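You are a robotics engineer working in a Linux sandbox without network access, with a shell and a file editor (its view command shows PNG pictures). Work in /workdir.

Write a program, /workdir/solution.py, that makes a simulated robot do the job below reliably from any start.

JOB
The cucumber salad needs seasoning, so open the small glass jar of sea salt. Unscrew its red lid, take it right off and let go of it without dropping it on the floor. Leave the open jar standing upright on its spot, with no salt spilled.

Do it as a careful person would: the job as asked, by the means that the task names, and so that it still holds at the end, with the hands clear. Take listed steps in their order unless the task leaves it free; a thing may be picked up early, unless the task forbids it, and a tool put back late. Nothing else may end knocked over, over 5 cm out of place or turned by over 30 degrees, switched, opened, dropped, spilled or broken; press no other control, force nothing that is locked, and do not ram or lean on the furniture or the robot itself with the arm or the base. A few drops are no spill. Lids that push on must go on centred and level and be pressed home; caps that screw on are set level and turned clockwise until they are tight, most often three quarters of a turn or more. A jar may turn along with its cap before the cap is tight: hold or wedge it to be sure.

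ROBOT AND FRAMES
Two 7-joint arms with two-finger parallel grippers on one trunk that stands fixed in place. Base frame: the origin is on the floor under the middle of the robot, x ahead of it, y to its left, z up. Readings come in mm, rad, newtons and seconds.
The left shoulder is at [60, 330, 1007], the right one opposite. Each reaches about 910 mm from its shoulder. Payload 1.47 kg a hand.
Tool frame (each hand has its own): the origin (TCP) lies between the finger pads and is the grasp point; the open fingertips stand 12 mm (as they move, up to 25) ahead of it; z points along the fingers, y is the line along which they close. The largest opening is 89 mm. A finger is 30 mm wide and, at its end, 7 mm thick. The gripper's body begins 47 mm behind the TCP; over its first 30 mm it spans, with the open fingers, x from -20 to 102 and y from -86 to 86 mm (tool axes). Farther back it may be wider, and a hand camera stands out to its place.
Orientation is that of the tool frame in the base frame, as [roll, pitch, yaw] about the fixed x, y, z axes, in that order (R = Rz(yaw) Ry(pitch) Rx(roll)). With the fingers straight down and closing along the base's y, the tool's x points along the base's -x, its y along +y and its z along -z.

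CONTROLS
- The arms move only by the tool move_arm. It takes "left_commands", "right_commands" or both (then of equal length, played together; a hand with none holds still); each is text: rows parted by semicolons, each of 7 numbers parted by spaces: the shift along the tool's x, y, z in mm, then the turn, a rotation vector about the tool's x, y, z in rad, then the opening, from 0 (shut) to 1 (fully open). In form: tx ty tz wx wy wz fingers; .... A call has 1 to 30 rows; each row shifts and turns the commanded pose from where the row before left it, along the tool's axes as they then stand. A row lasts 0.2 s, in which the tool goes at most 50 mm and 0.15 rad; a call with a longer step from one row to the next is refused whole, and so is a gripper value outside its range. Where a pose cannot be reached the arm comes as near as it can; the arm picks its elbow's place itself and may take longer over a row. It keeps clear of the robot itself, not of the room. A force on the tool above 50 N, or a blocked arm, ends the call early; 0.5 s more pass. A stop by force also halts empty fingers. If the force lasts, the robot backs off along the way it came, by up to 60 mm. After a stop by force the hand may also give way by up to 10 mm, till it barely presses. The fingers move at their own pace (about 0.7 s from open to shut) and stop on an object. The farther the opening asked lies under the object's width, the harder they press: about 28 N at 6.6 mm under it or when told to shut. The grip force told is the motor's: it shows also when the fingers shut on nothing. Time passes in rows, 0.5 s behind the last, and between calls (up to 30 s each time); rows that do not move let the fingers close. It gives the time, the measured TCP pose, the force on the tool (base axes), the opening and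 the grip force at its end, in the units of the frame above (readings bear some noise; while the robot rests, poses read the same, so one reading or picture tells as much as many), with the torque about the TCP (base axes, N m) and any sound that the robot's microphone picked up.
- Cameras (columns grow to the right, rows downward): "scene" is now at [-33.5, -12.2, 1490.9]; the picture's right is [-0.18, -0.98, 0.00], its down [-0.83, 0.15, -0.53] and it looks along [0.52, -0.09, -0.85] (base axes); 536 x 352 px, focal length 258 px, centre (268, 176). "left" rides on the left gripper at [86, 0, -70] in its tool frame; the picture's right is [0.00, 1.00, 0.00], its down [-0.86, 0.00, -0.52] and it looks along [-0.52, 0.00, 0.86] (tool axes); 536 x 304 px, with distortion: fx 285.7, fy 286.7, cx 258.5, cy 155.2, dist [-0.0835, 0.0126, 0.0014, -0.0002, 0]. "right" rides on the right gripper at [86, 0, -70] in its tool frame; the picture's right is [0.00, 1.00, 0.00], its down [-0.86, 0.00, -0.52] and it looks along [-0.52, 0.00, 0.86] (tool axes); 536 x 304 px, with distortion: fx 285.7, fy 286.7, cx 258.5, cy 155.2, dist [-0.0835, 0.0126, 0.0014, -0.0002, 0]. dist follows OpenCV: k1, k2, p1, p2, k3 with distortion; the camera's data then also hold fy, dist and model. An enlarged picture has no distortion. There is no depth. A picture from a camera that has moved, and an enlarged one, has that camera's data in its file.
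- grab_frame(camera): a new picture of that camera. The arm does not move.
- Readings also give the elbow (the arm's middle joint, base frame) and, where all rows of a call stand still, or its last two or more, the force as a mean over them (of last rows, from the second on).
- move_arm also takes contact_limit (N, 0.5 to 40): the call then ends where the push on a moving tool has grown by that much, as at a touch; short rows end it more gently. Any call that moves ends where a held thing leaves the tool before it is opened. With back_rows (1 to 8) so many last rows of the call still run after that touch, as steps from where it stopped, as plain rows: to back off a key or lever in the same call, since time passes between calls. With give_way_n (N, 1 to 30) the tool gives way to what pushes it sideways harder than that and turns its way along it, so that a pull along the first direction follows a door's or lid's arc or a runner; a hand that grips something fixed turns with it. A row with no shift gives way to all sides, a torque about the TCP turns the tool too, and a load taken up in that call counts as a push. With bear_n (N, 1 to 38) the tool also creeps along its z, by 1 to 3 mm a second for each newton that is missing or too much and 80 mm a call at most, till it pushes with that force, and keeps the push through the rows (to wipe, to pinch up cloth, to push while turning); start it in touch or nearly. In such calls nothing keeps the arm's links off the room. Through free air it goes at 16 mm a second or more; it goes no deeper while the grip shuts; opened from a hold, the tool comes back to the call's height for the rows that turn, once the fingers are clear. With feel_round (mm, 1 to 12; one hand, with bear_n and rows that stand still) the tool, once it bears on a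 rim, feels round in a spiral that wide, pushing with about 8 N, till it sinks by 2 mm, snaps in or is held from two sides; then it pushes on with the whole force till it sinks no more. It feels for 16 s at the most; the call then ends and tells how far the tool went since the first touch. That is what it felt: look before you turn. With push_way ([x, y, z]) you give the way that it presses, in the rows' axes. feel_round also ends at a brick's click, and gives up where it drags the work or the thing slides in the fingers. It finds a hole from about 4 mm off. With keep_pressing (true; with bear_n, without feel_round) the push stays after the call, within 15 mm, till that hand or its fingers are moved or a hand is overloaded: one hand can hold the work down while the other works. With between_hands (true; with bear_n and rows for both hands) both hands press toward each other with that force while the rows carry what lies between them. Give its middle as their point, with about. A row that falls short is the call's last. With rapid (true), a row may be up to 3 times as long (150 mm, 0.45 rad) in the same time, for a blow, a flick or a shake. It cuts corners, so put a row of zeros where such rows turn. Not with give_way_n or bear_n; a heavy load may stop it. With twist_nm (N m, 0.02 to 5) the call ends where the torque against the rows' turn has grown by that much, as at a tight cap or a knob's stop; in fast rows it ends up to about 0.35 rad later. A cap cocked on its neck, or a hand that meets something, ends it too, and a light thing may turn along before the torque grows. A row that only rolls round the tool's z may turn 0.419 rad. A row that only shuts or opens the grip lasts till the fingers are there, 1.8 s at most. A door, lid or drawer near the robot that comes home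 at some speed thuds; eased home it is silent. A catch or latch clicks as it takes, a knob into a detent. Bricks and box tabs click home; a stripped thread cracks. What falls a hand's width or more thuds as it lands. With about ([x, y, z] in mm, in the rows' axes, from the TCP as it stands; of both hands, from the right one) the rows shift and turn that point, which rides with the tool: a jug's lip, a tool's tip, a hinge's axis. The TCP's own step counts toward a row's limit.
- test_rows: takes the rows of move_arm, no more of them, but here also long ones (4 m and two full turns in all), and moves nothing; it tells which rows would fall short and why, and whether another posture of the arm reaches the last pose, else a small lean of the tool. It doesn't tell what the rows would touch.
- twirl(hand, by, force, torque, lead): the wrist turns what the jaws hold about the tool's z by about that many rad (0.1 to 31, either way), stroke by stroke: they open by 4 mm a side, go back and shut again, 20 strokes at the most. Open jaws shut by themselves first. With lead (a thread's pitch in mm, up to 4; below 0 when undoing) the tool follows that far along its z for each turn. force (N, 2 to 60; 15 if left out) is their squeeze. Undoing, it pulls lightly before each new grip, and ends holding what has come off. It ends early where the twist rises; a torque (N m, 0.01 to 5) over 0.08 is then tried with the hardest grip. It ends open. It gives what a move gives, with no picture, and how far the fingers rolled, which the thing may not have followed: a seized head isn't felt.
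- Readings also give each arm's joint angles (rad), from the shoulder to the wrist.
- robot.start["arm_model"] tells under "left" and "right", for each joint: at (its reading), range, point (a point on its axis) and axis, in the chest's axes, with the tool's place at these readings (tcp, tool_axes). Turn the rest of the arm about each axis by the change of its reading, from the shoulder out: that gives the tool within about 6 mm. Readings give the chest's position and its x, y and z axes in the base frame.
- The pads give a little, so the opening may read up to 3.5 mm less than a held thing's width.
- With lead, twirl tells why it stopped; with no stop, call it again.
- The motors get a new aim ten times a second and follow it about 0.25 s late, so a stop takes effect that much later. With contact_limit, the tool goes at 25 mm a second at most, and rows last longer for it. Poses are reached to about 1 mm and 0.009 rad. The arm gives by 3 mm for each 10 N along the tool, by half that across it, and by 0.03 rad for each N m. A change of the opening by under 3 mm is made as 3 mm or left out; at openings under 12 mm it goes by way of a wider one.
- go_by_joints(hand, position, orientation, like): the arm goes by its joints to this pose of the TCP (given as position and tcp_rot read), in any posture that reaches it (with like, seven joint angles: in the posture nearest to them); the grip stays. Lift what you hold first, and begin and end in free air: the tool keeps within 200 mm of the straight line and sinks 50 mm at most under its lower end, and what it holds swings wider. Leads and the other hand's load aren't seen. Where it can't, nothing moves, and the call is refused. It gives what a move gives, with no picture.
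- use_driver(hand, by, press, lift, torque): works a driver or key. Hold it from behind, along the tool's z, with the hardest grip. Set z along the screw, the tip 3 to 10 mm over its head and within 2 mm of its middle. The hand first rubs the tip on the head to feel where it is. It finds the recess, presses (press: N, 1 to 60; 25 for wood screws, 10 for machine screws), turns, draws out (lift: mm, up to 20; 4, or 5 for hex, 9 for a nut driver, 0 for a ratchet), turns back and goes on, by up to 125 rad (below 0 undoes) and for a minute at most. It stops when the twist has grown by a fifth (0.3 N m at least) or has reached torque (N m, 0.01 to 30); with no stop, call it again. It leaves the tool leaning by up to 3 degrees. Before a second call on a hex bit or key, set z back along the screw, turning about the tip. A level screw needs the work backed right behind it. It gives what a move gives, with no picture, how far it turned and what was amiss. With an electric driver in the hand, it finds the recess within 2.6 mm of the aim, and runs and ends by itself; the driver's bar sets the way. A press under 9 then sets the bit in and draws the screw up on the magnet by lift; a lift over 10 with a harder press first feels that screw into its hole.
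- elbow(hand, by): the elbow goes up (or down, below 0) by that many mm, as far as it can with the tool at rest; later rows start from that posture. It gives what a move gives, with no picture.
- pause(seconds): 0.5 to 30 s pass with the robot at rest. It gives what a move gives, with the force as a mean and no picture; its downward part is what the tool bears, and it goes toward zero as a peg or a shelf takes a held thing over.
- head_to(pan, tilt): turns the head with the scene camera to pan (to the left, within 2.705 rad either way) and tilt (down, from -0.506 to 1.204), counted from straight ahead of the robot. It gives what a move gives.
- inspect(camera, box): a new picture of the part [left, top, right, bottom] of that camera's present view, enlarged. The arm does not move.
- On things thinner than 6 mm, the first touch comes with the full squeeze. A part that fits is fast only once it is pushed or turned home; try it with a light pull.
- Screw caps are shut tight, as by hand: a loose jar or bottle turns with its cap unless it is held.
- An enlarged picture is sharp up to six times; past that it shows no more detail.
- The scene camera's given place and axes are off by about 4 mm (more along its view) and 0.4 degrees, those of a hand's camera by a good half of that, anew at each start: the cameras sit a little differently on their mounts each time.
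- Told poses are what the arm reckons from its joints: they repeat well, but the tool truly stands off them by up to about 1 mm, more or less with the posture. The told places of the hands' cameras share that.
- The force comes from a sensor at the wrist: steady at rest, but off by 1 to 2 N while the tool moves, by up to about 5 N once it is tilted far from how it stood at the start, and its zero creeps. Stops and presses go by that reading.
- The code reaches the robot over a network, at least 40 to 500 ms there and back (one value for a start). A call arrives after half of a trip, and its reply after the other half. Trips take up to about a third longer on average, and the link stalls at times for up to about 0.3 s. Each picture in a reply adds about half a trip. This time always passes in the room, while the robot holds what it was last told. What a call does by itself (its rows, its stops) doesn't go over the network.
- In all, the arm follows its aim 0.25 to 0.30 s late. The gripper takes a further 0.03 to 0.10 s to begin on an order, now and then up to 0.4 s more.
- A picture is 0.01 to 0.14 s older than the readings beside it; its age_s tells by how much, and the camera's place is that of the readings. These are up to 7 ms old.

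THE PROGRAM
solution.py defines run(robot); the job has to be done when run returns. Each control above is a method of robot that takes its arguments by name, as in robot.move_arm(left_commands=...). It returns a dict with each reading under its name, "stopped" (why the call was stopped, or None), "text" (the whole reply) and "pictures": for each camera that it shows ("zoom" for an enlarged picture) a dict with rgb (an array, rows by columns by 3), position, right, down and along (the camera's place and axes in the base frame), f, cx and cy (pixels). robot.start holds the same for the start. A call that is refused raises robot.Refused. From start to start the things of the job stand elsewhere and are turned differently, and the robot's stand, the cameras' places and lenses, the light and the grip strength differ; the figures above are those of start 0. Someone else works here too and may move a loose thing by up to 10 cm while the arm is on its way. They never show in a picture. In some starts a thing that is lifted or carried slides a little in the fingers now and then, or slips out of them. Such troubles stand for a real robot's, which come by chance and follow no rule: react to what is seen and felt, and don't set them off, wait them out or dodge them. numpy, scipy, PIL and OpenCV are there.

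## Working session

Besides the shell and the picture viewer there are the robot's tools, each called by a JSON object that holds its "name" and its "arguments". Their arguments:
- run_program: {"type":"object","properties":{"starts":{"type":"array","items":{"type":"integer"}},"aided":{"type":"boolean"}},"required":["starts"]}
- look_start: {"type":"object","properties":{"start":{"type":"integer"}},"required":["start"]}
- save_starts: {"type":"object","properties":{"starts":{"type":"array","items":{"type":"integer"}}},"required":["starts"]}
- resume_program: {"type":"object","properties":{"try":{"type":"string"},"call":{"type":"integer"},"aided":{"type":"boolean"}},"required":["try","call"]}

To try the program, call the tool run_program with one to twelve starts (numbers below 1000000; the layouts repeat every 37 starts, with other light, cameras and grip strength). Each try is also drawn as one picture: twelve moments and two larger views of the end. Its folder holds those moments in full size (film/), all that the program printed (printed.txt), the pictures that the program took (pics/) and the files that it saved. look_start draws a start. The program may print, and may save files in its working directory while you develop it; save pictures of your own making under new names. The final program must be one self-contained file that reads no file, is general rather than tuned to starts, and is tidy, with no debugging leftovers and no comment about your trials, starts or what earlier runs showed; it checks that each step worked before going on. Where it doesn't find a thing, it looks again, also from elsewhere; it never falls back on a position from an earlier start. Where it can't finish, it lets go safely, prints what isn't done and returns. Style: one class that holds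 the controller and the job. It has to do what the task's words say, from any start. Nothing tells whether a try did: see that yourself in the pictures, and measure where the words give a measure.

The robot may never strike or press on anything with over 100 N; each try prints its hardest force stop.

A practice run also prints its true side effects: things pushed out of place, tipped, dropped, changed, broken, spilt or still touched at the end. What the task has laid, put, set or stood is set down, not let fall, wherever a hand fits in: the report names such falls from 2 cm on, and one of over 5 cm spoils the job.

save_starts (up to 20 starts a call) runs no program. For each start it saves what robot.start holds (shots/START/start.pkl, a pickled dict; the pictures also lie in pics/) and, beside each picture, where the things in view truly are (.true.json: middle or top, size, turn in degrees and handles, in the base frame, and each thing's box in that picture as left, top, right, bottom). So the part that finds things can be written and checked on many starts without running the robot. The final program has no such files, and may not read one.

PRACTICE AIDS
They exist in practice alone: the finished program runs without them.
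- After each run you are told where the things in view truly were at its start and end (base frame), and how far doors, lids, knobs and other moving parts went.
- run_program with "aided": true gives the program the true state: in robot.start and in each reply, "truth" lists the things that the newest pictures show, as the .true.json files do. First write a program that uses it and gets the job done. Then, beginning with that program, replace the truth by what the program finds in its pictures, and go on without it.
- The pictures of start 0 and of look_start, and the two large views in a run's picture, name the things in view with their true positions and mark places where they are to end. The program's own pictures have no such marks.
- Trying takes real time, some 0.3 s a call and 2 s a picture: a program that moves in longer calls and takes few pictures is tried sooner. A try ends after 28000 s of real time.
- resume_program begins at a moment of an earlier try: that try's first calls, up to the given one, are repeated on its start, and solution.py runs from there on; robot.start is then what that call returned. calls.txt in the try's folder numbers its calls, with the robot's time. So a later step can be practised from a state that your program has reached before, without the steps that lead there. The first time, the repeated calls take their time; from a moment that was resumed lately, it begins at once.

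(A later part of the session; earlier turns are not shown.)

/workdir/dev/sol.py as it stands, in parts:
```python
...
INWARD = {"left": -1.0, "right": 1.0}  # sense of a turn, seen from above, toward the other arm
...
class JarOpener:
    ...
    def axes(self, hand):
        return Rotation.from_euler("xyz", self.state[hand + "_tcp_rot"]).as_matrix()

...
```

```bash
cd /workdir; cat dev/sol.py
```

```text
"""Open the jar of sea salt.

One hand holds the jar from the side while the other unscrews the red lid from above and lays it
on the worktop. A jar that the two hands cannot both reach is brought nearer and put back after.
Lengths are in mm, angles in rad and forces in N, all in the base frame.
"""
import cv2
import numpy as np
from scipy.optimize import least_squares
from scipy.spatial.transform import Rotation

HANDS = ("left", "right")
OTHER = {"left": "right", "right": "left"}
INWARD = {"left": -1.0, "right": 1.0}  # sense of a turn, seen from above, toward the other arm
UP = np.array([0.0, 0.0, 1.0])

# The jar. Its place is the middle of the shut lid's top.
JAR_WIDTH, JAR_HEIGHT = 58.0, 106.0
LID_WIDTH, LID_HEIGHT = 51.0, 15.0
THREAD_PITCH = 3.4
# Red outlines, as the heights of two circles as wide as the lid, counted from the lid's top.
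SHUT_JAR = (0.0, -19.5)  # the lid and the ring under it
OPEN_JAR = (-18.0, -19.5)  # the ring, which stays on the neck
LOOSE_LID = (0.0, -LID_HEIGHT)

# The hand that holds the jar.
FULL_OPENING = 89.0
HOLD_TILT = np.radians(9)
HOLD_HEIGHT = 55.0
APPROACH = ((150, 200), (135, 90), (110, 0), (55, 0), (6, 0))  # TCP behind the jar, above the hold
CARRY_HEIGHT = 15.0

# The hand that turns the lid.
GRIP_ABOVE_LID = 9.5  # TCP above the lid's top: the fingertips then end just short of the ring
HOVER_ABOVE_LID = 55.0
LID_OPENING = 68.0
HALF_STROKE = np.radians(35)  # a wider swing would take the fingers into the other hand's camera
DOWN_REACH = (300.0, 618.0)  # from the shoulder, with the fingers pointing down

# Arm postures. Both arms read the same angles in mirrored postures.
PARKED = (-0.8, -0.35, 0.0, 1.55, 0.0, 1.94)
SIDE_POSTURE = (0.0, 0.3, 0.0, 2.0, 1.8, 1.0, -2.4)
DOWN_POSTURE = (0.0, 0.1, 0.0, 1.5, 0.0, 1.5, 0.0)
EASY_JOINTS = ((-2.0, -1.2, -1.0, 0.75, -2.6, 0.35, -2.85), (2.0, 1.3, 1.0, 2.85, 2.6, 2.4, 2.85))

# The map of the worktop.
CELL = 10.0
GRID = np.stack(np.meshgrid(np.arange(100, 1200, CELL), np.arange(-800, 900, CELL), indexing="ij"), -1)


class JarOpener:
    """The controller and the job."""

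    def __init__(self, robot):
        self.robot = robot
        self.state = dict(robot.start)
        self.opening = {hand: FULL_OPENING for hand in HANDS}
        self.parked = {hand: False for hand in HANDS}
        chest = np.array(self.state["chest position"])
        axes = np.array(self.state["chest axes"])
        self.arms = {
            hand: {
                "at": np.array(arm["at"]),
                "points": chest + np.array(arm["point"]) @ axes,
                "axes": np.array(arm["axis"]) @ axes,
                "tcp": chest + np.array(arm["tcp"]) @ axes,
                "tool": (np.array(arm["tool_axes"]) @ axes).T,
            }
            for hand, arm in robot.start["arm_model"].items()
        }
        self.outline = SHUT_JAR
        self.jar = None  # where the jar stands now
        self.spot = None  # where it has to end
        self.room = None  # per map cell: distance to anything that is not bare worktop
        self.clearance = None  # per map cell: distance to the things on the worktop
        self.holder = self.turner = self.carrier = None
        self.heading = {}  # per hand: the way its fingers point when it holds the jar
        self.work_place = None  # None if the jar is opened on its spot
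        self.lid_place = None
        self.undone = ["unscrew the lid", "lay the lid down", "leave the open jar on its spot"]

    # ------------------------------------------------------------------ geometry

    @staticmethod
    def along(angle):
        return np.array([np.cos(angle), np.sin(angle), 0.0])

    @staticmethod
    def apart(a, b):
        """Level distance between points."""
        return np.linalg.norm(np.asarray(a)[..., :2] - np.asarray(b)[..., :2], axis=-1)

    def reach(self, hand, place):
        return self.apart(place, self.arms[hand]["points"][0])

    def bearing(self, hand, place):
        offset = place - self.arms[hand]["points"][0]
        return np.arctan2(offset[1], offset[0])

    def side_pose(self, place, heading, back, up):
        """A pose with the fingers pointing at a jar from the side and the camera on top."""
        ahead = self.along(heading)
        z = ahead * np.cos(HOLD_TILT) - UP * np.sin(HOLD_TILT)
        x = ahead * np.sin(HOLD_TILT) + UP * np.cos(HOLD_TILT)
        position = place - back * ahead + (HOLD_HEIGHT - JAR_HEIGHT + up) * UP
        return position, np.column_stack([x, np.cross(z, x), z])

    def down_axes(self, camera_side):
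        x = self.along(camera_side)
        return np.column_stack([x, np.cross(-UP, x), -UP])

    def forward(self, hand, joints):
        """The tool's position and axes at these joint angles, and its Jacobian."""
        arm = self.arms[hand]
        turns = Rotation.from_rotvec(arm["axes"] * (joints - arm["at"])[:, None]).as_matrix()
        turn, shift, points, axes = np.eye(3), np.zeros(3), [], []
        for point, axis, own_turn in zip(arm["points"], arm["axes"], turns):
            points.append(turn @ point + shift)
            axes.append(turn @ axis)
            shift = shift + turn @ (point - own_turn @ point)
            turn = turn @ own_turn
        tcp = turn @ arm["tcp"] + shift
        return tcp, turn @ arm["tool"], np.hstack([np.cross(axes, tcp - np.array(points)), axes]).T

    def posture(self, hand, position, axes):
        """Elbow-up joint angles for a pose, well inside the joints' ranges, or None."""
        pointing_down = axes[2, 2] < -0.9
        joints = np.array(DOWN_POSTURE if pointing_down else SIDE_POSTURE)
        wrist = self.bearing(hand, position - 250 * axes[:, 2])
        joints[0] = INWARD[hand] * wrist
        if pointing_down:
            joints[6] = INWARD[hand] * np.angle(complex(*axes[:2, 0]) * np.exp(-1j * wrist)) * -1
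        weight = np.repeat([1 / 300, 1.0], 3)
        for _ in range(25):
            tcp, tool, jacobian = self.forward(hand, joints)
            error = weight * np.r_[position - tcp, Rotation.from_matrix(axes @ tool.T).as_rotvec()]
            if np.linalg.norm(error) < 0.003:
                easy = np.all(joints > EASY_JOINTS[0]) and np.all(joints < EASY_JOINTS[1])
                return joints if easy else None
            jacobian *= weight[:, None]
            jacobian[:, 2] = 0.0
            change = jacobian.T @ np.linalg.solve(jacobian @ jacobian.T + 1e-3 * np.eye(6), error)
            joints = joints + change * min(1.0, 0.3 / np.abs(change).max())
        return None

    # ------------------------------------------------------------------ motion

    def call(self, name, **arguments):
        reply = getattr(self.robot, name)(**arguments)
        self.state.update(reply)
        return reply

    def position(self, hand):
        return np.array(self.state[hand + "_position"])

    def axes(self, hand):
        return Rotation.from_euler("xyz", self.state[hand + "_tcp_rot"]).as_matrix()

    def force(self, hand):
        return np.array(self.state[hand + "_contact_force"])

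    def holds(self, hand, width):
        return self.opening[hand] == 0 and abs(self.state[hand + "_grip_width"] - width + 1) < 4

    def move(self, hand, position, axes=None, step=30.0, **limits):
        """Go straight to a pose, by so many mm a row. False if the move was stopped."""
        start = self.axes(hand)
        shift = position - self.position(hand)
        turn = np.zeros(3) if axes is None else Rotation.from_matrix(start.T @ axes).as_rotvec()
        count = int(max(1, np.ceil(np.linalg.norm(shift) / step), np.ceil(np.linalg.norm(turn) / 0.14)))
        rows = []
        for row in range(count):
            now = start @ Rotation.from_rotvec(turn * row / count).as_matrix()
            values = (*now.T @ shift / count, *turn / count, self.opening[hand] / FULL_OPENING)
            rows.append(" ".join(f"{value:.4f}" for value in values))
        self.parked[hand] = False
        for first in range(0, count, 30):
            commands = {hand + "_commands": "; ".join(rows[first:first + 30])}
            if self.call("move_arm", **commands, **limits)["stopped"]:
                return False
        return True

    def shift(self, hand, by, **options):
        return self.move(hand, self.position(hand) + by, **options)

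    def travel(self, hand, position, axes=None, **options):
        """A move through free air, which has to arrive."""
        if not self.move(hand, position, axes, **options):
            raise RuntimeError(f"the {hand} hand was stopped: {self.state['stopped']}")
        if np.linalg.norm(self.position(hand) - position) > 8:
            raise RuntimeError(f"the {hand} hand fell short of its aim")

    def swing(self, hand, position, axes, joints=None):
        """A long move by the joints, high above the worktop."""
        joints = self.posture(hand, position, axes) if joints is None else joints
        if joints is None:
            raise RuntimeError(f"the {hand} arm has no posture for its aim")
        self.parked[hand] = False
        reply = self.call("go_by_joints", hand=hand, position=position.tolist(), like=joints.tolist(),
                          orientation=Rotation.from_matrix(axes).as_euler("xyz").tolist())
        if reply["stopped"]:
            raise RuntimeError(f"the {hand} arm was stopped: {reply['stopped']}")

    def park(self, hand):
        """Take a raised hand out to its side, clear of the work and of the head's view."""
        if not self.parked[hand]:
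            joints = np.array([*PARKED, np.clip(self.state[hand + "_joint angles"][6], -2.7, 2.7)])
            self.swing(hand, *self.forward(hand, joints)[:2], joints)
            self.parked[hand] = True

    def set_grip(self, hand, opening):
        self.opening[hand] = opening
        self.call("move_arm", **{hand + "_commands": f"0 0 0 0 0 0 {opening / FULL_OPENING:.4f}"})

    def touch_down(self, hand, depth):
        """Lower what a hand holds until it bears on something. False if it meets nothing."""
        return not self.shift(hand, -depth * UP, step=1.5, contact_limit=4)

    # ------------------------------------------------------------------ vision

    @staticmethod
    def lens(picture):
        matrix = np.array([[picture["f"], 0, picture["cx"]],
                           [0, picture.get("fy", picture["f"]), picture["cy"]], [0, 0, 1.0]])
        return matrix, np.array(picture.get("dist", np.zeros(5)), float)

    @staticmethod
    def camera_axes(picture):
        return np.array([picture["right"], picture["down"], picture["along"]], float)

    def project(self, picture, points):
        """Pixels at which points show."""
        local = (points.reshape(-1, 3) - picture["position"]) @ self.camera_axes(picture).T
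        local[:, 2] = np.maximum(local[:, 2], 1.0)
        pixels = cv2.projectPoints(local, np.zeros(3), np.zeros(3), *self.lens(picture))[0]
        return pixels.reshape(*points.shape[:-1], 2) - 0.5

    @staticmethod
    def red_patches(picture):
        """Masks of the deep red patches, largest first, each with the pieces that lie close to it."""
        rgb = picture["rgb"].astype(float)
        red, rest = rgb[..., 0], rgb[..., 1:].max(-1)
        mask = ((red - rest > 25) & (rest < 0.45 * red)).astype(np.uint8)
        _, labels, stats, _ = cv2.connectedComponentsWithStats(mask)
        areas = np.r_[0, stats[1:, cv2.CC_STAT_AREA]]
        patches = []
        while areas.max() >= 25 and len(patches) < 6:
            seed = np.argmax(areas)
            gap = cv2.distanceTransform((labels != seed).astype(np.uint8), cv2.DIST_L2, 3)
            pieces = np.unique(labels[gap < 0.2 * stats[seed, 2:4].max()])
            pieces = pieces[areas[pieces] > 0.08 * areas[seed]]
            patches.append(np.isin(labels, pieces))
            areas[pieces] = 0
        return patches

    def fit(self, picture, patch, outline):
        """Place an outline so that it wraps a patch. Gives its place and the share that fits."""
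        angles = np.linspace(0, 2 * np.pi, 60, endpoint=False)
        ways = np.column_stack([np.cos(angles), np.sin(angles)])
        circles = np.vstack([np.column_stack([ways * LID_WIDTH / 2, np.full(len(ways), height)])
                             for height in outline])
        pixels = cv2.convexHull(cv2.findNonZero(patch.astype(np.uint8))).reshape(-1, 2)
        rays = cv2.undistortPoints(pixels[:, None] + 0.5, *self.lens(picture)).reshape(-1, 2)
        extents = rays @ ways.T
        cut = np.any((pixels < 1) | (pixels > np.array(patch.shape[::-1]) - 2), axis=1)
        whole = ~cut[extents.argmax(0)]
        extent = extents.max(0) + 0.3 / picture["f"]
        camera, axes = np.array(picture["position"]), self.camera_axes(picture)
        depth = LID_WIDTH / (extent + np.roll(extent, len(ways) // 2)).max()
        guess = camera + depth * np.r_[(rays.min(0) + rays.max(0)) / 2, 1] @ axes - np.mean(outline) * UP
        if whole.mean() < 0.45:
            return guess, 0.0

        def misfit(place):
            local = (circles + place - camera) @ axes.T
            return depth * (((local[:, :2] / local[:, 2:]) @ ways.T).max(0) - extent)[whole]

        tolerance = 0.7 + depth / picture["f"]
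        found = least_squares(misfit, guess, loss="cauchy", f_scale=tolerance / 2)
        return found.x, np.mean(np.abs(found.fun) < tolerance)

    def enlarge(self, camera, picture, patch):
        """A closer picture of a small patch, and the same patch in it."""
        left, top, width, height = cv2.boundingRect(patch.astype(np.uint8))
        size = np.array(patch.shape[::-1])
        half = size * max(1 / 12, 0.8 * max(width, height) / size[1])
        middle = np.clip([left + width / 2, top + height / 2], half, size - half)
        box = [int(value) for value in (*(middle - half), *(middle + half))]
        closer = self.call("inspect", camera=camera, box=box)["pictures"]["zoom"]
        return closer, next(iter(self.red_patches(closer)), None)

    def look(self, camera, outline, near=None, within=(150.0, 25.0)):
        """Where one camera sees this outline: near a place (level, in height) or anywhere in reach."""
        def plausible(place, slack):
            if near is None:
                return min(self.reach(hand, place) for hand in HANDS) < 950 + slack and place[2] > 700 - slack
            return self.apart(place, near) < within[0] + slack and abs(place[2] - near[2]) < within[1] + slack

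        picture = self.call("grab_frame", camera=camera)["pictures"][camera]
        for patch in self.red_patches(picture):
            place, share = self.fit(picture, patch, outline)
            small = max(cv2.boundingRect(patch.astype(np.uint8))[2:]) < 80
            if small and plausible(place, 0.3 * np.linalg.norm(place - picture["position"])):
                closer, patch = self.enlarge(camera, picture, patch)
                if patch is None:
                    continue
                place, share = self.fit(closer, patch, outline)
< truncated lines 309-334 >
...ot None), None)
        if place is None:
            raise RuntimeError("the jar is not to be seen standing anywhere")
        self.jar = place

    def map_worktop(self):
        """Find the bare worktop round the jar, which looks like the patch that the jar stands on."""
        foot = self.jar - JAR_HEIGHT * UP
        picture = self.call("grab_frame", camera="scene")["pictures"]["scene"]
        pixels = self.project(picture, np.dstack([GRID, np.full(GRID.shape[:2], foot[2])])).astype(np.float32)
        colour = cv2.remap(cv2.GaussianBlur(picture["rgb"], (0, 0), 1.2), pixels, None, cv2.INTER_LINEAR,
                           borderValue=(255, 255, 255)).astype(float)
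        camera = np.array(picture["position"])
        lid_shadow = camera + (self.jar - camera) * (foot[2] - camera[2]) / (self.jar[2] - camera[2])
        hidden = self.apart(GRID[:, :, None], np.linspace(foot, lid_shadow, 12)).min(-1) < JAR_WIDTH - 5
        worktop = np.median(colour[(self.apart(GRID, foot) < 160) & ~hidden], axis=0)
        tint = np.ptp(colour - worktop, axis=-1)
        bare = hidden | ((np.abs(colour - worktop).mean(-1) < 20 + 0.9 * worktop.mean()) & (tint < 17))
        bare = cv2.morphologyEx(bare.astype(np.uint8), cv2.MORPH_OPEN, np.ones((3, 3)))
        labels = cv2.connectedComponents(bare, connectivity=4)[1]
        bare = (labels == self.on_map(labels, foot)).astype(np.uint8)
        extent = cv2.fillConvexPoly(np.zeros_like(bare), cv2.convexHull(cv2.findNonZero(bare)), 1)
        things = cv2.erode(extent, np.ones((5, 5))) > bare
        self.room = CELL * cv2.distanceTransform(np.pad(bare, 1), cv2.DIST_L2, 5)[1:-1, 1:-1]
        self.clearance = CELL * np.minimum(cv2.distanceTransform((~things).astype(np.uint8), cv2.DIST_L2, 5), 99)

    @staticmethod
    def on_map(layer, places):
        cells = np.rint((np.asarray(places)[..., :2] - GRID[0, 0]) / CELL).astype(int)
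        cells = np.clip(cells, 0, np.array(layer.shape) - 1)
        return layer[cells[..., 0], cells[..., 1]]

    # ------------------------------------------------------------------ planning

    def footprint(self, route, heading):
        """Discs (middles, radii) that cover a hand which takes the jar and carries it along a route."""
        backs = np.array([0, 80, 130, 180, 230, 280, 330])
        middles = route[:, None] - backs[:, None] * self.along(heading)
        return middles.reshape(-1, 3), np.tile(np.where(backs > 0, 90.0, 55.0), len(route))

    def pick_heading(self, hand, route, for_turning):
        """A way for a hand to point along a whole route, within reach and clear of other things."""
        if self.reach(hand, route).max() > 900:
            return None
        lean = np.interp(self.reach(hand, route[0]), (450, 600, 750, 890), (48, 40, 35, 20))
        for change in (0, -5, 5, -10, 10, -15, 15, -20, 20):
            heading = self.bearing(hand, route[0]) + INWARD[hand] * np.radians(lean + change)
            middles, radii = self.footprint(route, heading)
            if np.any(self.on_map(self.clearance, middles) < radii + 15):
                continue
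            if for_turning and abs(heading - self.bearing(OTHER[hand], route[-1])) > np.radians(145):
                continue
            poses = (self.side_pose(place, heading, *stage)
                     for stage in APPROACH[::-2] for place in (route[0], route[-1]))
            if all(self.posture(hand, *pose) is not None for pose in poses):
                return heading
        return None

    def pick_lid_place(self, hand, place, heading, footprints):
        """The nearest bare spot for the lid, beyond the jar and off the other hand's ways."""
        cells = GRID[(self.room > 80) & (self.clearance > 110)]
        cells = cells[(self.apart(cells, place) < 280) & ((cells - place[:2]) @ self.along(heading)[:2] > 0)]
        cells = cells[(self.reach(hand, cells) > DOWN_REACH[0]) & (self.reach(hand, cells) < DOWN_REACH[1])]
        for middles, radii in footprints:
            cells = cells[np.all(self.apart(cells[:, None], middles) > radii + 80, axis=1)]
        if not len(cells):
            return None
        cost = self.apart(cells, place) - 0.5 * np.minimum(self.on_map(self.room, cells), 150)
        return np.r_[cells[np.argmin(cost)], place[2] - JAR_HEIGHT + LID_HEIGHT]

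    def plan(self):
        """Share out the work: on the jar's spot if possible, else at the nearest place that suits."""
        cells = GRID[::2, ::2][self.room[::2, ::2] > 100]
        cells = cells[(self.apart(cells, self.jar) > 30) & (self.apart(cells, self.jar) < 400)]
        places = [np.r_[cell, self.jar[2]] for cell in cells[np.argsort(self.apart(cells, self.jar))]]
        options = [(None, False)] + [(place, handover) for handover in (False, True) for place in places]
        for work_place, handover in options:
            place = self.jar if work_place is None else work_place
            margin = 0 if work_place is None else 25
            route = np.linspace(self.jar, place, 8)
            for turner in sorted(HANDS, key=lambda hand: self.reach(hand, place)):
                holder = OTHER[turner]
                if not DOWN_REACH[0] + margin < self.reach(turner, place) < DOWN_REACH[1] - margin:
                    continue
                routes = {holder: route[-1:], turner: route} if handover else {holder: route}
                headings = {hand: self.pick_heading(hand, way, hand == holder) for hand, way in routes.items()}
                if None in headings.values():
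                    continue
                footprints = [self.footprint(way, headings[hand]) for hand, way in routes.items()]
                lid_place = self.pick_lid_place(turner, place, headings[holder], footprints)
                if lid_place is not None:
                    self.holder, self.turner, self.carrier = holder, turner, turner if handover else holder
                    self.heading, self.work_place, self.lid_place = headings, work_place, lid_place
                    return
        raise RuntimeError("there is no free place where both hands reach the jar")

    # ------------------------------------------------------------------ the jar

    def grasp_jar(self, hand, stages):
        """Close in on the jar, looking at every stage, and grip it. False if it is not where it was."""
        for back, up in stages:
            pose = self.side_pose(self.jar, self.heading[hand], back, up)
            if (back, up) == APPROACH[0]:
                self.swing(hand, *pose)
            elif not self.move(hand, *pose, step=20, **({} if up else {"contact_limit": 8})):
                return False
            seen = self.look(hand, self.outline, self.jar, (25, 25) if up else (12, 8))
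            if seen is None:
                return False
            self.jar = seen
        if not self.move(hand, *self.side_pose(self.jar, self.heading[hand], *APPROACH[-1]), contact_limit=8):
            return False
        self.set_grip(hand, 0.0)
        seen = self.look(hand, self.outline, self.jar, (12, 8))
        if seen is None or not self.holds(hand, JAR_WIDTH):
            return False
        self.jar = seen
        return True

    def withdraw(self, hand):
        """Open a hand that points at the jar, draw it back and raise it."""
        if self.opening[hand] < FULL_OPENING:
            self.set_grip(hand, FULL_OPENING)
        ahead = self.along(self.heading[hand])
        place = self.position(hand)
        back = (self.jar - place) @ ahead
        height = self.side_pose(self.jar, 0.0, *APPROACH[0])[0][2]
        if back < 60:
            self.travel(hand, place - (70 - back) * ahead + 10 * UP, step=15)
        if place[2] < height - 10:
            self.travel(hand, place - max(APPROACH[0][0] - back, 0) * ahead + (height - place[2]) * UP)

    def take_jar(self, hand=None, stages=APPROACH):
        """Get hold of the jar wherever it now stands. With no hand named, plan for that place first."""
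        for _ in range(5):
            if hand is None:
                self.plan()
            taker = hand or self.carrier
            self.park(OTHER[taker])
            if self.grasp_jar(taker, stages):
                return
            self.withdraw(taker)
            seen = self.look(taker, self.outline, self.jar)
            if seen is None:
                self.find_jar()
            else:
                self.jar = seen
            stages = APPROACH
        raise RuntimeError("the jar could not be gripped")

    def carry_jar(self, hand, place):
        """Carry the gripped jar to a place, stand it there and open the fingers round it."""
        for _ in range(5):
            offset = self.jar - self.position(hand)
            goal = np.r_[(place - offset)[:2], self.position(hand)[2] + CARRY_HEIGHT]
            if self.shift(hand, CARRY_HEIGHT * UP, step=5):
                self.move(hand, goal, step=12)
            if self.holds(hand, JAR_WIDTH):
                self.touch_down(hand, CARRY_HEIGHT + 6)
            self.set_grip(hand, FULL_OPENING)
            self.jar = np.r_[(self.position(hand) + offset)[:2], self.jar[2]]
            seen = self.look(hand, self.outline, self.jar, (12, 8))
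            if seen is not None:
                self.jar = seen
                if self.apart(seen, place) < 12:
                    return
            self.take_jar(hand, APPROACH[-1:])
        raise RuntimeError("the jar could not be carried to its place")

    def hand_over(self, giver, taker):
        """Pass the standing jar from the fingers of one hand into the grip of a hand."""
        if giver == taker:
            self.take_jar(taker, APPROACH[-1:])
        else:
            self.withdraw(giver)
            self.take_jar(taker)

    # ------------------------------------------------------------------ the lid

    def stroke_ends(self):
        """Where the turning hand's camera points at the start and the end of a stroke."""
        heading = self.heading[self.holder]
        bearing = self.bearing(self.turner, self.jar)
        limit = EASY_JOINTS[1][6] - 0.05
        return np.clip([heading - HALF_STROKE, heading + HALF_STROKE], bearing - limit, bearing + limit)

    def reach_lid(self):
        """Bring the turning hand over the lid on the jar, and give the lid's place."""
        hand, axes = self.turner, self.down_axes(self.stroke_ends()[0])
        if self.parked[hand]:
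            inward = max(self.reach(hand, self.jar) - 500, 0) * self.along(self.bearing(hand, self.jar))
            self.swing(hand, self.jar - inward + 150 * UP, axes)
        self.opening[hand] = LID_OPENING
        self.travel(hand, self.jar + HOVER_ABOVE_LID * UP, axes)
        views = [self.look(camera, SHUT_JAR, self.jar, (12, 12)) for camera in HANDS]
        views = [view for view in views if view is not None]
        if not views:
            raise RuntimeError("the lid is not to be seen on the jar")
        return np.mean(views, axis=0)

    def ease(self, hand, free_force):
        """Give way to the sideways force on the gripped lid, so that the hand is on its axis."""
        push = (self.force(hand) - free_force) * (1, 1, 0)
        if np.linalg.norm(push) > 3:
            self.shift(hand, np.clip(0.25 * push, -3, 3))

    def unscrew_lid(self):
        """Turn the lid stroke by stroke until a light pull takes it off the neck."""
        hand = self.turner
        start, end = self.stroke_ends()
        rise = THREAD_PITCH * (end - start) / (2 * np.pi) * UP
        grip = self.reach_lid() + GRIP_ABOVE_LID * UP
        self.travel(hand, grip, self.down_axes(start), step=8, contact_limit=6)
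        for _ in range(14):
            free_force = self.force(hand)
            self.set_grip(hand, 0.0)
            if not (self.holds(hand, LID_WIDTH) and self.holds(self.holder, JAR_WIDTH)):
                raise RuntimeError("the fingers do not have the lid and the jar")
            self.ease(hand, free_force)
            turned = Rotation.from_rotvec((end - start) * UP).as_matrix() @ self.axes(hand)
            if not self.shift(hand, rise, axes=turned):
                raise RuntimeError(f"turning the lid was stopped: {self.state['stopped']}")
            self.ease(hand, free_force)
            grip = np.r_[self.position(hand)[:2], (grip + rise)[2]]
            if self.shift(hand, 12 * UP, step=1, contact_limit=4):
                return
            self.move(hand, grip, step=3)
            self.set_grip(hand, LID_OPENING - 4)
            self.travel(hand, grip, self.down_axes(start))
        raise RuntimeError("the lid does not come off")

    def lay_lid_down(self):
        """Take the lid aside, set it on the worktop and let go."""
        hand = self.turner
        grip = self.lid_place + GRIP_ABOVE_LID * UP
        height = self.jar[2] + GRIP_ABOVE_LID + 28
        way = [np.r_[self.position(hand)[:2], height], np.r_[grip[:2], height], grip + 12 * UP]
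        axes = [None, self.down_axes(self.heading[self.holder]), None]
        for point, turned in zip(way, axes):
            self.travel(hand, point, turned, step=20)
        if not self.touch_down(hand, 22):
            raise RuntimeError("the lid met no worktop")
        self.set_grip(hand, LID_OPENING)
        self.travel(hand, np.r_[grip[:2], height])
        if self.look(hand, LOOSE_LID, self.lid_place, (40, 12)) is None:
            raise RuntimeError("the lid is not to be seen on the worktop")
        inward = max(self.reach(hand, grip) - 500, 0) * self.along(self.bearing(hand, grip))
        self.travel(hand, np.r_[(grip - inward)[:2], self.jar[2] + 150])
        self.park(hand)

    # ------------------------------------------------------------------ the job

    def open_jar(self):
        for hand in HANDS:
            self.park(hand)
        self.find_jar()
        self.turn_head(self.jar - JAR_HEIGHT * UP)
        self.map_worktop()
        self.take_jar()
        self.spot = self.jar
        if self.work_place is not None:
            self.carry_jar(self.carrier, self.work_place)
            self.hand_over(self.carrier, self.holder)

        self.unscrew_lid()
        self.undone.pop(0)
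        self.lay_lid_down()
        self.outline = OPEN_JAR
        self.undone.pop(0)

        if self.work_place is not None:
            if self.carrier != self.holder:
                self.hand_over(self.holder, self.carrier)
            self.carry_jar(self.carrier, self.spot)
        self.withdraw(self.carrier)
        if self.look(self.carrier, OPEN_JAR, self.spot, (20, 10)) is None:
            raise RuntimeError("the open jar is not to be seen standing on its spot")
        self.undone.pop(0)

    def run(self):
        try:
            self.open_jar()
        except (RuntimeError, self.robot.Refused) as trouble:
            print(f"Stopped, as {trouble}. Not done: {', '.join(self.undone)}.")
        else:
            print("The jar stands open on its spot and its lid lies on the worktop.")


def run(robot):
    JarOpener(robot).run()
```

```bash
cd /workdir; cat dev/spy.py; cat dev/mont.py; cat dev/common.py; ls runs dev
```

```text
# ---- practice logging
np.set_printoptions(precision=1,suppress=True,linewidth=250)
class Spy:
    def __init__(s,r): s.r=r; s.start=r.start; s.Refused=r.Refused; s.n=0; s.T={}; s.upd(r.start)
    def upd(s,o):
        for t in o.get('truth',[]) or []: s.T[t['name']]=t
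    def tr(s):
        return ' '.join('%s %s y%d t%d'%(n[:3],np.array(s.T[n]['centre']),s.T[n]['yaw'],s.T[n]['tilt']) for n in('salt jar','red lid') if n in s.T)
    def __getattr__(s,name):
        def f(**k):
            s.n+=1
            try: o=getattr(s.r,name)(**k)
            except s.r.Refused as e: print(s.n,name,'REFUSED',e); raise
            s.upd(o)
            if name in('move_arm','go_by_joints'):
                h=k.get('hand') or ('left' if 'left_commands' in k else 'right')
                rows=k.get(h+'_commands','').count(';')+1
                extra=[l for l in o['text'].split('\n') if not l.startswith(('left_','right_','chest','head','clock','left joints','right joints'))]
                print(s.n,'t%.0f'%o['clock'],name[:4],h[0],'n%d'%rows,'cl' if 'contact_limit' in k else '',np.array(o[h+'_position']),'q',' '.join('%.2f'%v for v in o[h+'_joint angles']),'F',np.array(o[h+'_contact_force']),'Tz %.2f'%o[h+'_ft_torque'][2],'w',o[h+'_grip_width'],o[h+'_grip_force'],'|',s.tr(),'| STOP %s'%o['stopped'] if o['stopped'] else '',extra or '')
            return o
        return f
_look=JarOpener.look; _plan=JarOpener.plan; _fit=JarOpener.fit; _map=JarOpener.map_worktop
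def look(self,camera,outline,*a,**k):
    self._fits=[]; r=_look(self,camera,outline,*a,**k); T=self.robot.T; e=''
    nm='red lid' if outline==LOOSE_LID else 'salt jar'
    if r is not None and nm in T: e='err %s'%(r-np.array(T[nm]['centre'])-[0,0,7.4 if nm=='red lid' else 54.8])
    print('   ',self.robot.n,'LOOK',camera,outline,r,e,' '.join(self._fits)); return r
def fit(self,*a):
    r=_fit(self,*a); self._fits.append('%s:%.2f'%(r[0].round(),r[1])); return r
def plan(self):
    import time; t=time.process_time(); _plan(self)
    print('    PLAN holder',self.holder,'carrier',self.carrier,{h:round(np.degrees(v)) for h,v in self.heading.items()},'work',self.work_place,'lid',self.lid_place,'%.1fs'%(time.process_time()-t))
def map_worktop(self):
    _map(self); im=np.dstack([np.clip(self.room,0,200),(self.room>80)*120,(self.clearance==0)*255]).astype('u1')[::-1,::-1]
    cv2.imwrite('map.png',cv2.resize(im,None,fx=3,fy=3,interpolation=0)); np.savez('map.npz',room=self.room,clearance=self.clearance,jar=self.jar)
JarOpener.look=look; JarOpener.plan=plan; JarOpener.fit=fit; JarOpener.map_worktop=map_worktop
def run(robot): JarOpener(Spy(robot)).run()
import sys,cv2,numpy as np,glob
run=sys.argv[1]; n=int(sys.argv[2]); names=sys.argv[3:]
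ims=[]
for nm in names:
    for f in sorted(glob.glob(f'/workdir/runs/{run}/pics/{nm}*.png')):
        im=cv2.imread(f); W,H=536,380
        k=min(W/im.shape[1],H/im.shape[0]); im=cv2.resize(im,None,fx=k,fy=k,interpolation=cv2.INTER_AREA)
        o=np.zeros((H,W,3),'u1'); o[:im.shape[0],:im.shape[1]]=im[:H,:W]
        o=(255*(o/255.)**0.75).astype('u1')
        cv2.putText(o,f.split('/')[-1][:-4],(5,20),0,0.6,(0,255,255),2); ims.append(o)
while len(ims)%n: ims.append(np.zeros_like(ims[0]))
cv2.imwrite('/workdir/dev/m.png',np.vstack([np.hstack(ims[i:i+n]) for i in range(0,len(ims),n)]))
import json,pickle,numpy as np,cv2
def load(s):
    d=pickle.load(open(f'/workdir/shots/{s}/start.pkl','rb'))
    T={}
    for c in ['scene','left','right']:
        for t in json.load(open(f'/workdir/shots/{s}/pics/000_{c}.true.json'))['things']:
            T[t['name']]=t
    return d,T
def project(p,P):
    P=np.asarray(P,float)-np.asarray(p['position'])
    z=P@np.asarray(p['along']); x=P@np.asarray(p['right'])/z; y=P@np.asarray(p['down'])/z
    if 'dist' in p and p['dist'] is not None:
        k1,k2,p1,p2,k3=p['dist']; r2=x*x+y*y; g=1+k1*r2+k2*r2*r2+k3*r2**3
        x,y=x*g+2*p1*x*y+p2*(r2+2*x*x), y*g+p1*(r2+2*y*y)+2*p2*x*y
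    return np.stack([p['cx']+p['f']*x,p['cy']+p.get('fy',p['f'])*y],-1),z
def sheet(ims,n):
    g=list(ims)
    while len(g)%n: g.append(np.zeros_like(g[0]))
    return np.vstack([np.hstack(g[i:i+n]) for i in range(0,len(g),n)])
dev:
base.py
common.py
e1.py
e2.py
kin.py
m.png
mont.py
ortho0.png
ortho1.png
scene_0.png
scene_1.png
scene_2.png
scene_3.png
sol.py
spy.py
vis.py

runs:
003_start5
004_start5
```

```bash
cd /workdir; sed -n 300,345p dev/sol.py; cat runs/004_start5/printed.txt | tail -20 | cut -c1-400
```

```text
        for patch in self.red_patches(picture):
            place, share = self.fit(picture, patch, outline)
            small = max(cv2.boundingRect(patch.astype(np.uint8))[2:]) < 80
            if small and plausible(place, 0.3 * np.linalg.norm(place - picture["position"])):
                closer, patch = self.enlarge(camera, picture, patch)
                if patch is None:
                    continue
                place, share = self.fit(closer, patch, outline)
            if share > 0.7 and plausible(place, 0.0):
                return place
        return None

    def turn_head(self, place):
        offset = place - self.robot.start["pictures"]["scene"]["position"]
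        tilt = np.arctan2(-offset[2], np.hypot(*offset[:2]))
        self.call("head_to", pan=float(np.arctan2(offset[1], offset[0])), tilt=float(np.clip(tilt, 0.3, 1.15)))

    def find_jar(self):
        """Look for the jar with the head, then all round, then with the hands' cameras."""
        def sightings():
            yield self.look("scene", self.outline, self.jar, (400, 25))
            for hand in HANDS:
                self.park(hand)
            for pan in (0.0, 0.6, -0.6):
                self.call("head_to", pan=pan, tilt=0.8)
                yield self.look("scene", self.outline, self.jar, (400, 25))
            for hand in HANDS:
                for turn in (0.0, 0.6):
                    joints = np.array([turn, *PARKED[1:], -2.8])
                    self.swing(hand, *self.forward(hand, joints)[:2], joints)
                    yield self.look(hand, self.outline, self.jar, (400, 25))
                self.park(hand)

        place = next((seen for seen in sightings() if seen is not None), None)
        if place is None:
            raise RuntimeError("the jar is not to be seen standing anywhere")
        self.jar = place

    def map_worktop(self):
        """Find the bare worktop round the jar, which looks like the patch that the jar stands on."""
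        foot = self.jar - JAR_HEIGHT * UP
        picture = self.call("grab_frame", camera="scene")["pictures"]["scene"]
        pixels = self.project(picture, np.dstack([GRID, np.full(GRID.shape[:2], foot[2])])).astype(np.float32)
        colour = cv2.remap(cv2.GaussianBlur(picture["rgb"], (0, 0), 1.2), pixels, None, cv2.INTER_LINEAR,
                           borderValue=(255, 255, 255)).astype(float)
        camera = np.array(picture["position"])
grip t=45.3 left [ 471.9  -12.3 1036.1] q [ 0.75  0.2  -0.06  1.59  0.01  1.35  1.24] F [-0.2, 0.0, 0.1] T [-0.01, 0.01, 0.01] w 50.4 27.4 stop None
     jar [472.0, -13.0, 972.0] -160.0 0 lid [472.0, -13.0, 1021.0] -2.0 0 [1013.0, 1029.0] holdF [0.2, 0.8, 1.2] [-0.36, 0.01, 0.0]
 t=47.6 left [ 472.   -12.1 1037. ] q [ 0.91  0.21 -0.24  1.59  0.05  1.36  2.6 ] F [-2.5, -0.3, 0.4] T [-0.03, 0.25, -0.02] w 50.4 27.6 stop None
     jar [472.0, -13.0, 972.0] -160.0 0 lid [472.0, -13.0, 1022.0] 78.0 0 [1014.0, 1029.0] holdF [2.3, 0.4, 1.2] [-0.33, 0.03, 0.05]
pull t=49.7 left [ 472.   -11.9 1037.5] q [ 0.91  0.21 -0.24  1.59  0.05  1.36  2.61] F [-2.8, -0.3, -3.3] T [0.02, 0.18, 0.01] w 50.4 28.2 stop None
     jar [472.0, -12.0, 972.0] -160.0 0 lid [472.0, -12.0, 1022.0] 78.0 0 [1015.0, 1030.0] holdF [2.4, 1.0, 2.4] [-0.12, 0.07, -0.05]
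back t=50.6 left [ 472.1  -11.6 1037.2] q [ 0.91  0.2  -0.24  1.59  0.05  1.36  2.6 ] F [-1.0, 0.7, 0.2] T [-0.09, 0.3, 0.01] w 50.4 27.7 stop None
grip t=51.8 left [ 471.9  -12.8 1037.2] q [ 0.91  0.2  -0.24  1.6   0.04  1.35  2.61] F [0.1, 0.1, -0.5] T [-0.01, 0.01, 0.01] w 63.6 0.0 stop None
return t=53.3 left [ 472.1  -12.1 1037.1] q [ 0.79  0.2  -0.11  1.6   0.02  1.34  1.23] F [-0.2, 0.2, -0.1] T [-0.02, -0.03, 0.02] w 63.6 0.0 stop None
     jar [472.0, -12.0, 972.0] -160.0 0 lid [472.0, -12.0, 1022.0] 78.0 0 [1014.0, 1029.0] holdF [0.4, 1.2, 2.6] [-0.43, 0.09, 0.04]
grip t=54.9 left [ 471.7  -12.4 1037. ] q [ 0.79  0.2  -0.11  1.6   0.02  1.35  1.23] F [-0.6, 0.2, 0.0] T [0.0, -0.02, 0.03] w 50.4 27.7 stop None
     jar [472.0, -12.0, 972.0] -160.0 0 lid [472.0, -12.0, 1022.0] 79.0 0 [1014.0, 1029.0] holdF [0.9, 0.5, 1.3] [-0.33, 0.08, 0.06]
 t=57.2 left [ 471.9  -12.1 1037.6] q [ 0.87  0.2  -0.2   1.6   0.04  1.35  2.62] F [-0.2, 0.0, -0.2] T [-0.03, -0.01, 0.0] w 50.4 27.8 stop None
     jar [472.0, -12.0, 972.0] -160.0 0 lid [472.0, -12.0, 1022.0] 159.0 1 [1015.0, 1030.0] holdF [0.8, 0.8, 1.5] [-0.35, 0.07, 0.08]
pull t=59.3 left [ 472.2  -12.1 1040.3] q [ 0.87  0.2  -0.2   1.59  0.04  1.36  2.62] F [0.1, 0.1, -0.1] T [0.0, 0.01, 0.0] w 50.4 28.2 stop None
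     jar [472.0, -12.0, 972.0] -160.0 0 lid [472.0, -12.0, 1025.0] 159.0 1 [1017.0, 1033.0] holdF [0.5, 0.3, 1.3] [-0.36, 0.06, 0.05]
go t=61.2 left [ 472.3  -12.5 1070.4] q [ 0.86  0.21 -0.2   1.49  0.04  1.44  2.62] F [0.1, 0.2, 0.1] T [-0.02, 0.01, 0.0] w 50.4 27.7 stop None
     jar [472.0, -12.0, 972.0] -160.0 0 lid [472.0, -13.0, 1055.0] 159.0 1 [1048.0, 1063.0] holdF [0.5, 0.4, 1.1] [-0.32, 0.06, 0.1]
inspect -> 5.25 times; it has an f, cx and cy of its own 
KEYS ['stopped', 'text', '5.25 times; it has an f, cx and cy of its own', 'truth', 'pictures'] ['zoom']
```

```bash
cd /workdir; python - <<'E'
import re
s=open('dev/sol.py').read()
old='''        red, rest = rgb[..., 0], rgb[..., 1:].max(-1)
        mask = ((red - rest > 25) & (rest < 0.45 * red)).astype(np.uint8)
'''
new='''        rest = rgb[..., 1:].max(-1)
        redness = rgb[..., 0] - rest
        edge = 0.5 * cv2.dilate(redness, np.ones((5, 5)))
        mask = ((redness > np.maximum(edge, 25)) & (rest < 0.45 * rgb[..., 0])).astype(np.uint8)
'''
assert old in s
s=s.replace(old,new)
s=s.replace("joints[6] = INWARD[hand] * np.angle(complex(*axes[:2, 0]) * np.exp(-1j * wrist)) * -1","joints[6] = -INWARD[hand] * np.angle(complex(*axes[:2, 0]) * np.exp(-1j * wrist))")
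open('dev/sol.py','w').write(s)
E
cat dev/sol.py dev/spy.py > solution.py
```

```text
(no output)
```

{"name": "run_program", "arguments": {"starts": [5], "aided": true}}

```text
start 5: the program ran to its end; ended at 88 s after 51 calls; force stops 0; side effects: salt jar is still touched; salt jar/cap is still touched; picture: runs/005_start5/film.png
truly, at the start (base frame, mm): salt jar middle [472.0, -12.0, 971.0], turned -162.0 degrees; red lid middle [472.0, -12.0, 1019.0], turned -162.0 degrees
truly, at the end (base frame, mm): salt jar middle [471.0, -13.0, 973.0], turned -162.0 degrees; red lid middle [541.0, -131.0, 929.0], turned 83.0 degrees; top end island unit drawer middle [607.0, -160.0, 788.0], slid to 0.0 (shut 0.0, open 475.0); second end island unit drawer middle [607.0, -160.0, 642.0], slid to 0.0 (shut 0.0, open 475.0); salad plate middle [753.0, 300.0, 932.0], turned -90.0 degrees
truly, parts that move: top end island unit drawer slides from 0 (shut) to 475 (open) mm: 0 at the start, 0 to 0 on the way, 0 at the end; second end island unit drawer slides from 0 (shut) to 475 (open) mm: 0 at the start, 0 to 0 on the way, 0 at the end
72.] y-162 t0 red [ 471.  -13. 1022.] y48 t0  
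41 t67 move r n12 cl [ 470.7  -12.4 1039.5] q 0.49 0.14 0.18 1.67 -0.03 1.34 1.51 F [-0.6 -0.4 -1.9] Tz -0.01 w 50.4 27.6 | sal [471. -13. 974.] y-162 t0 red [ 471.  -13. 1023.] y48 t0 | STOP stopped in row 5 (right hand): the force on the tool changed by as much as was asked; the commanded pose now lies on the row's line, as far along as the tool got ["stopped in row 5 (right hand): the force on the tool changed by as much as was asked; the commanded pose now lies on the row's line, as far along as the tool got"]
42 t68 move r n1  [ 470.8  -11.9 1038.7] q 0.50 0.14 0.18 1.67 -0.03 1.34 1.51 F [-1.  -1.3  0.8] Tz 0.00 w 50.4 27.8 | sal [471. -13. 973.] y-162 t0 red [ 471.  -13. 1022.] y48 t0  
43 t69 move r n1  [ 470.8  -12.1 1038.3] q 0.49 0.14 0.18 1.67 -0.03 1.33 1.51 F [-0.1 -0.5 -0.3] Tz 0.00 w 63.6 0.1 | sal [471. -14. 974.] y-162 t0 red [ 471.  -14. 1023.] y48 t0  
44 t72 move r n9  [ 470.9  -11.9 1037.3] q 0.56 0.14 0.11 1.68 -0.02 1.33 2.73 F [ 0.  -0.3  0.1] Tz 0.01 w 63.6 0.0 | sal [471. -13. 973.] y-162 t0 red [ 471.  -13. 1023.] y48 t0  
45 t73 move r n1  [ 471.4  -12.2 1037.5] q 0.55 0.14 0.11 1.67 -0.02 1.33 2.73 F [ 0.4 -0.3  0. ] Tz 0.00 w 50.9 27.5 | sal [471. -13. 973.] y-162 t0 red [ 471.  -13. 1023.] y48 t0  
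46 t76 move r n9  [ 470.8  -12.3 1038.1] q 0.49 0.14 0.18 1.67 -0.02 1.33 1.51 F [-0.6 -0.6  0. ] Tz 0.01 w 50.9 27.7 | sal [471. -13. 973.] y-162 t0 red [ 472.  -13. 1024.] y118 t0  
47 t79 move r n12 cl [ 470.8  -11.9 1050.1] q 0.49 0.14 0.18 1.64 -0.02 1.37 1.51 F [ 0.1 -0.3 -0.3] Tz 0.01 w 50.9 27.4 | sal [471. -13. 973.] y-162 t0 red [ 472.  -13. 1036.] y118 t0  
48 t80 move r n1  [ 471.1  -12.  1063.6] q 0.49 0.14 0.18 1.59 -0.02 1.41 1.51 F [-0.1 -0.2 -0.4] Tz 0.00 w 50.9 27.6 | sal [471. -13. 973.] y-162 t0 red [ 472.  -13. 1049.] y118 t0  
49 t82 move r n7  [ 539.6 -129.8 1064.8] q 0.36 0.14 0.04 1.59 -0.01 1.41 1.84 F [ 0.1  0.1 -0.5] Tz 0.00 w 50.9 28.1 | sal [471. -13. 973.] y-162 t0 red [ 540. -131. 1051.] y83 t0  
50 t84 move r n5  [ 540.6 -129.5  964.5] q 0.36 0.17 0.04 1.84 -0.01 1.13 1.85 F [ 0.4 -0.3 -0.3] Tz 0.00 w 50.9 27.6 | sal [471. -13. 973.] y-162 t0 red [ 541. -131.  950.] y83 t0  
51 t88 move r n15 cl [ 540.6 -129.6  942.9] q 0.36 0.19 0.04 1.88 -0.01 1.08 1.85 F [-0.2 -0.3  0.8] Tz 0.00 w 50.9 28.2 | sal [471. -13. 973.] y-162 t0 red [ 541. -131.  929.] y83 t0  
Stopped, as the lid met no worktop. Not done: lay the lid down, leave the open jar on its spot.
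```

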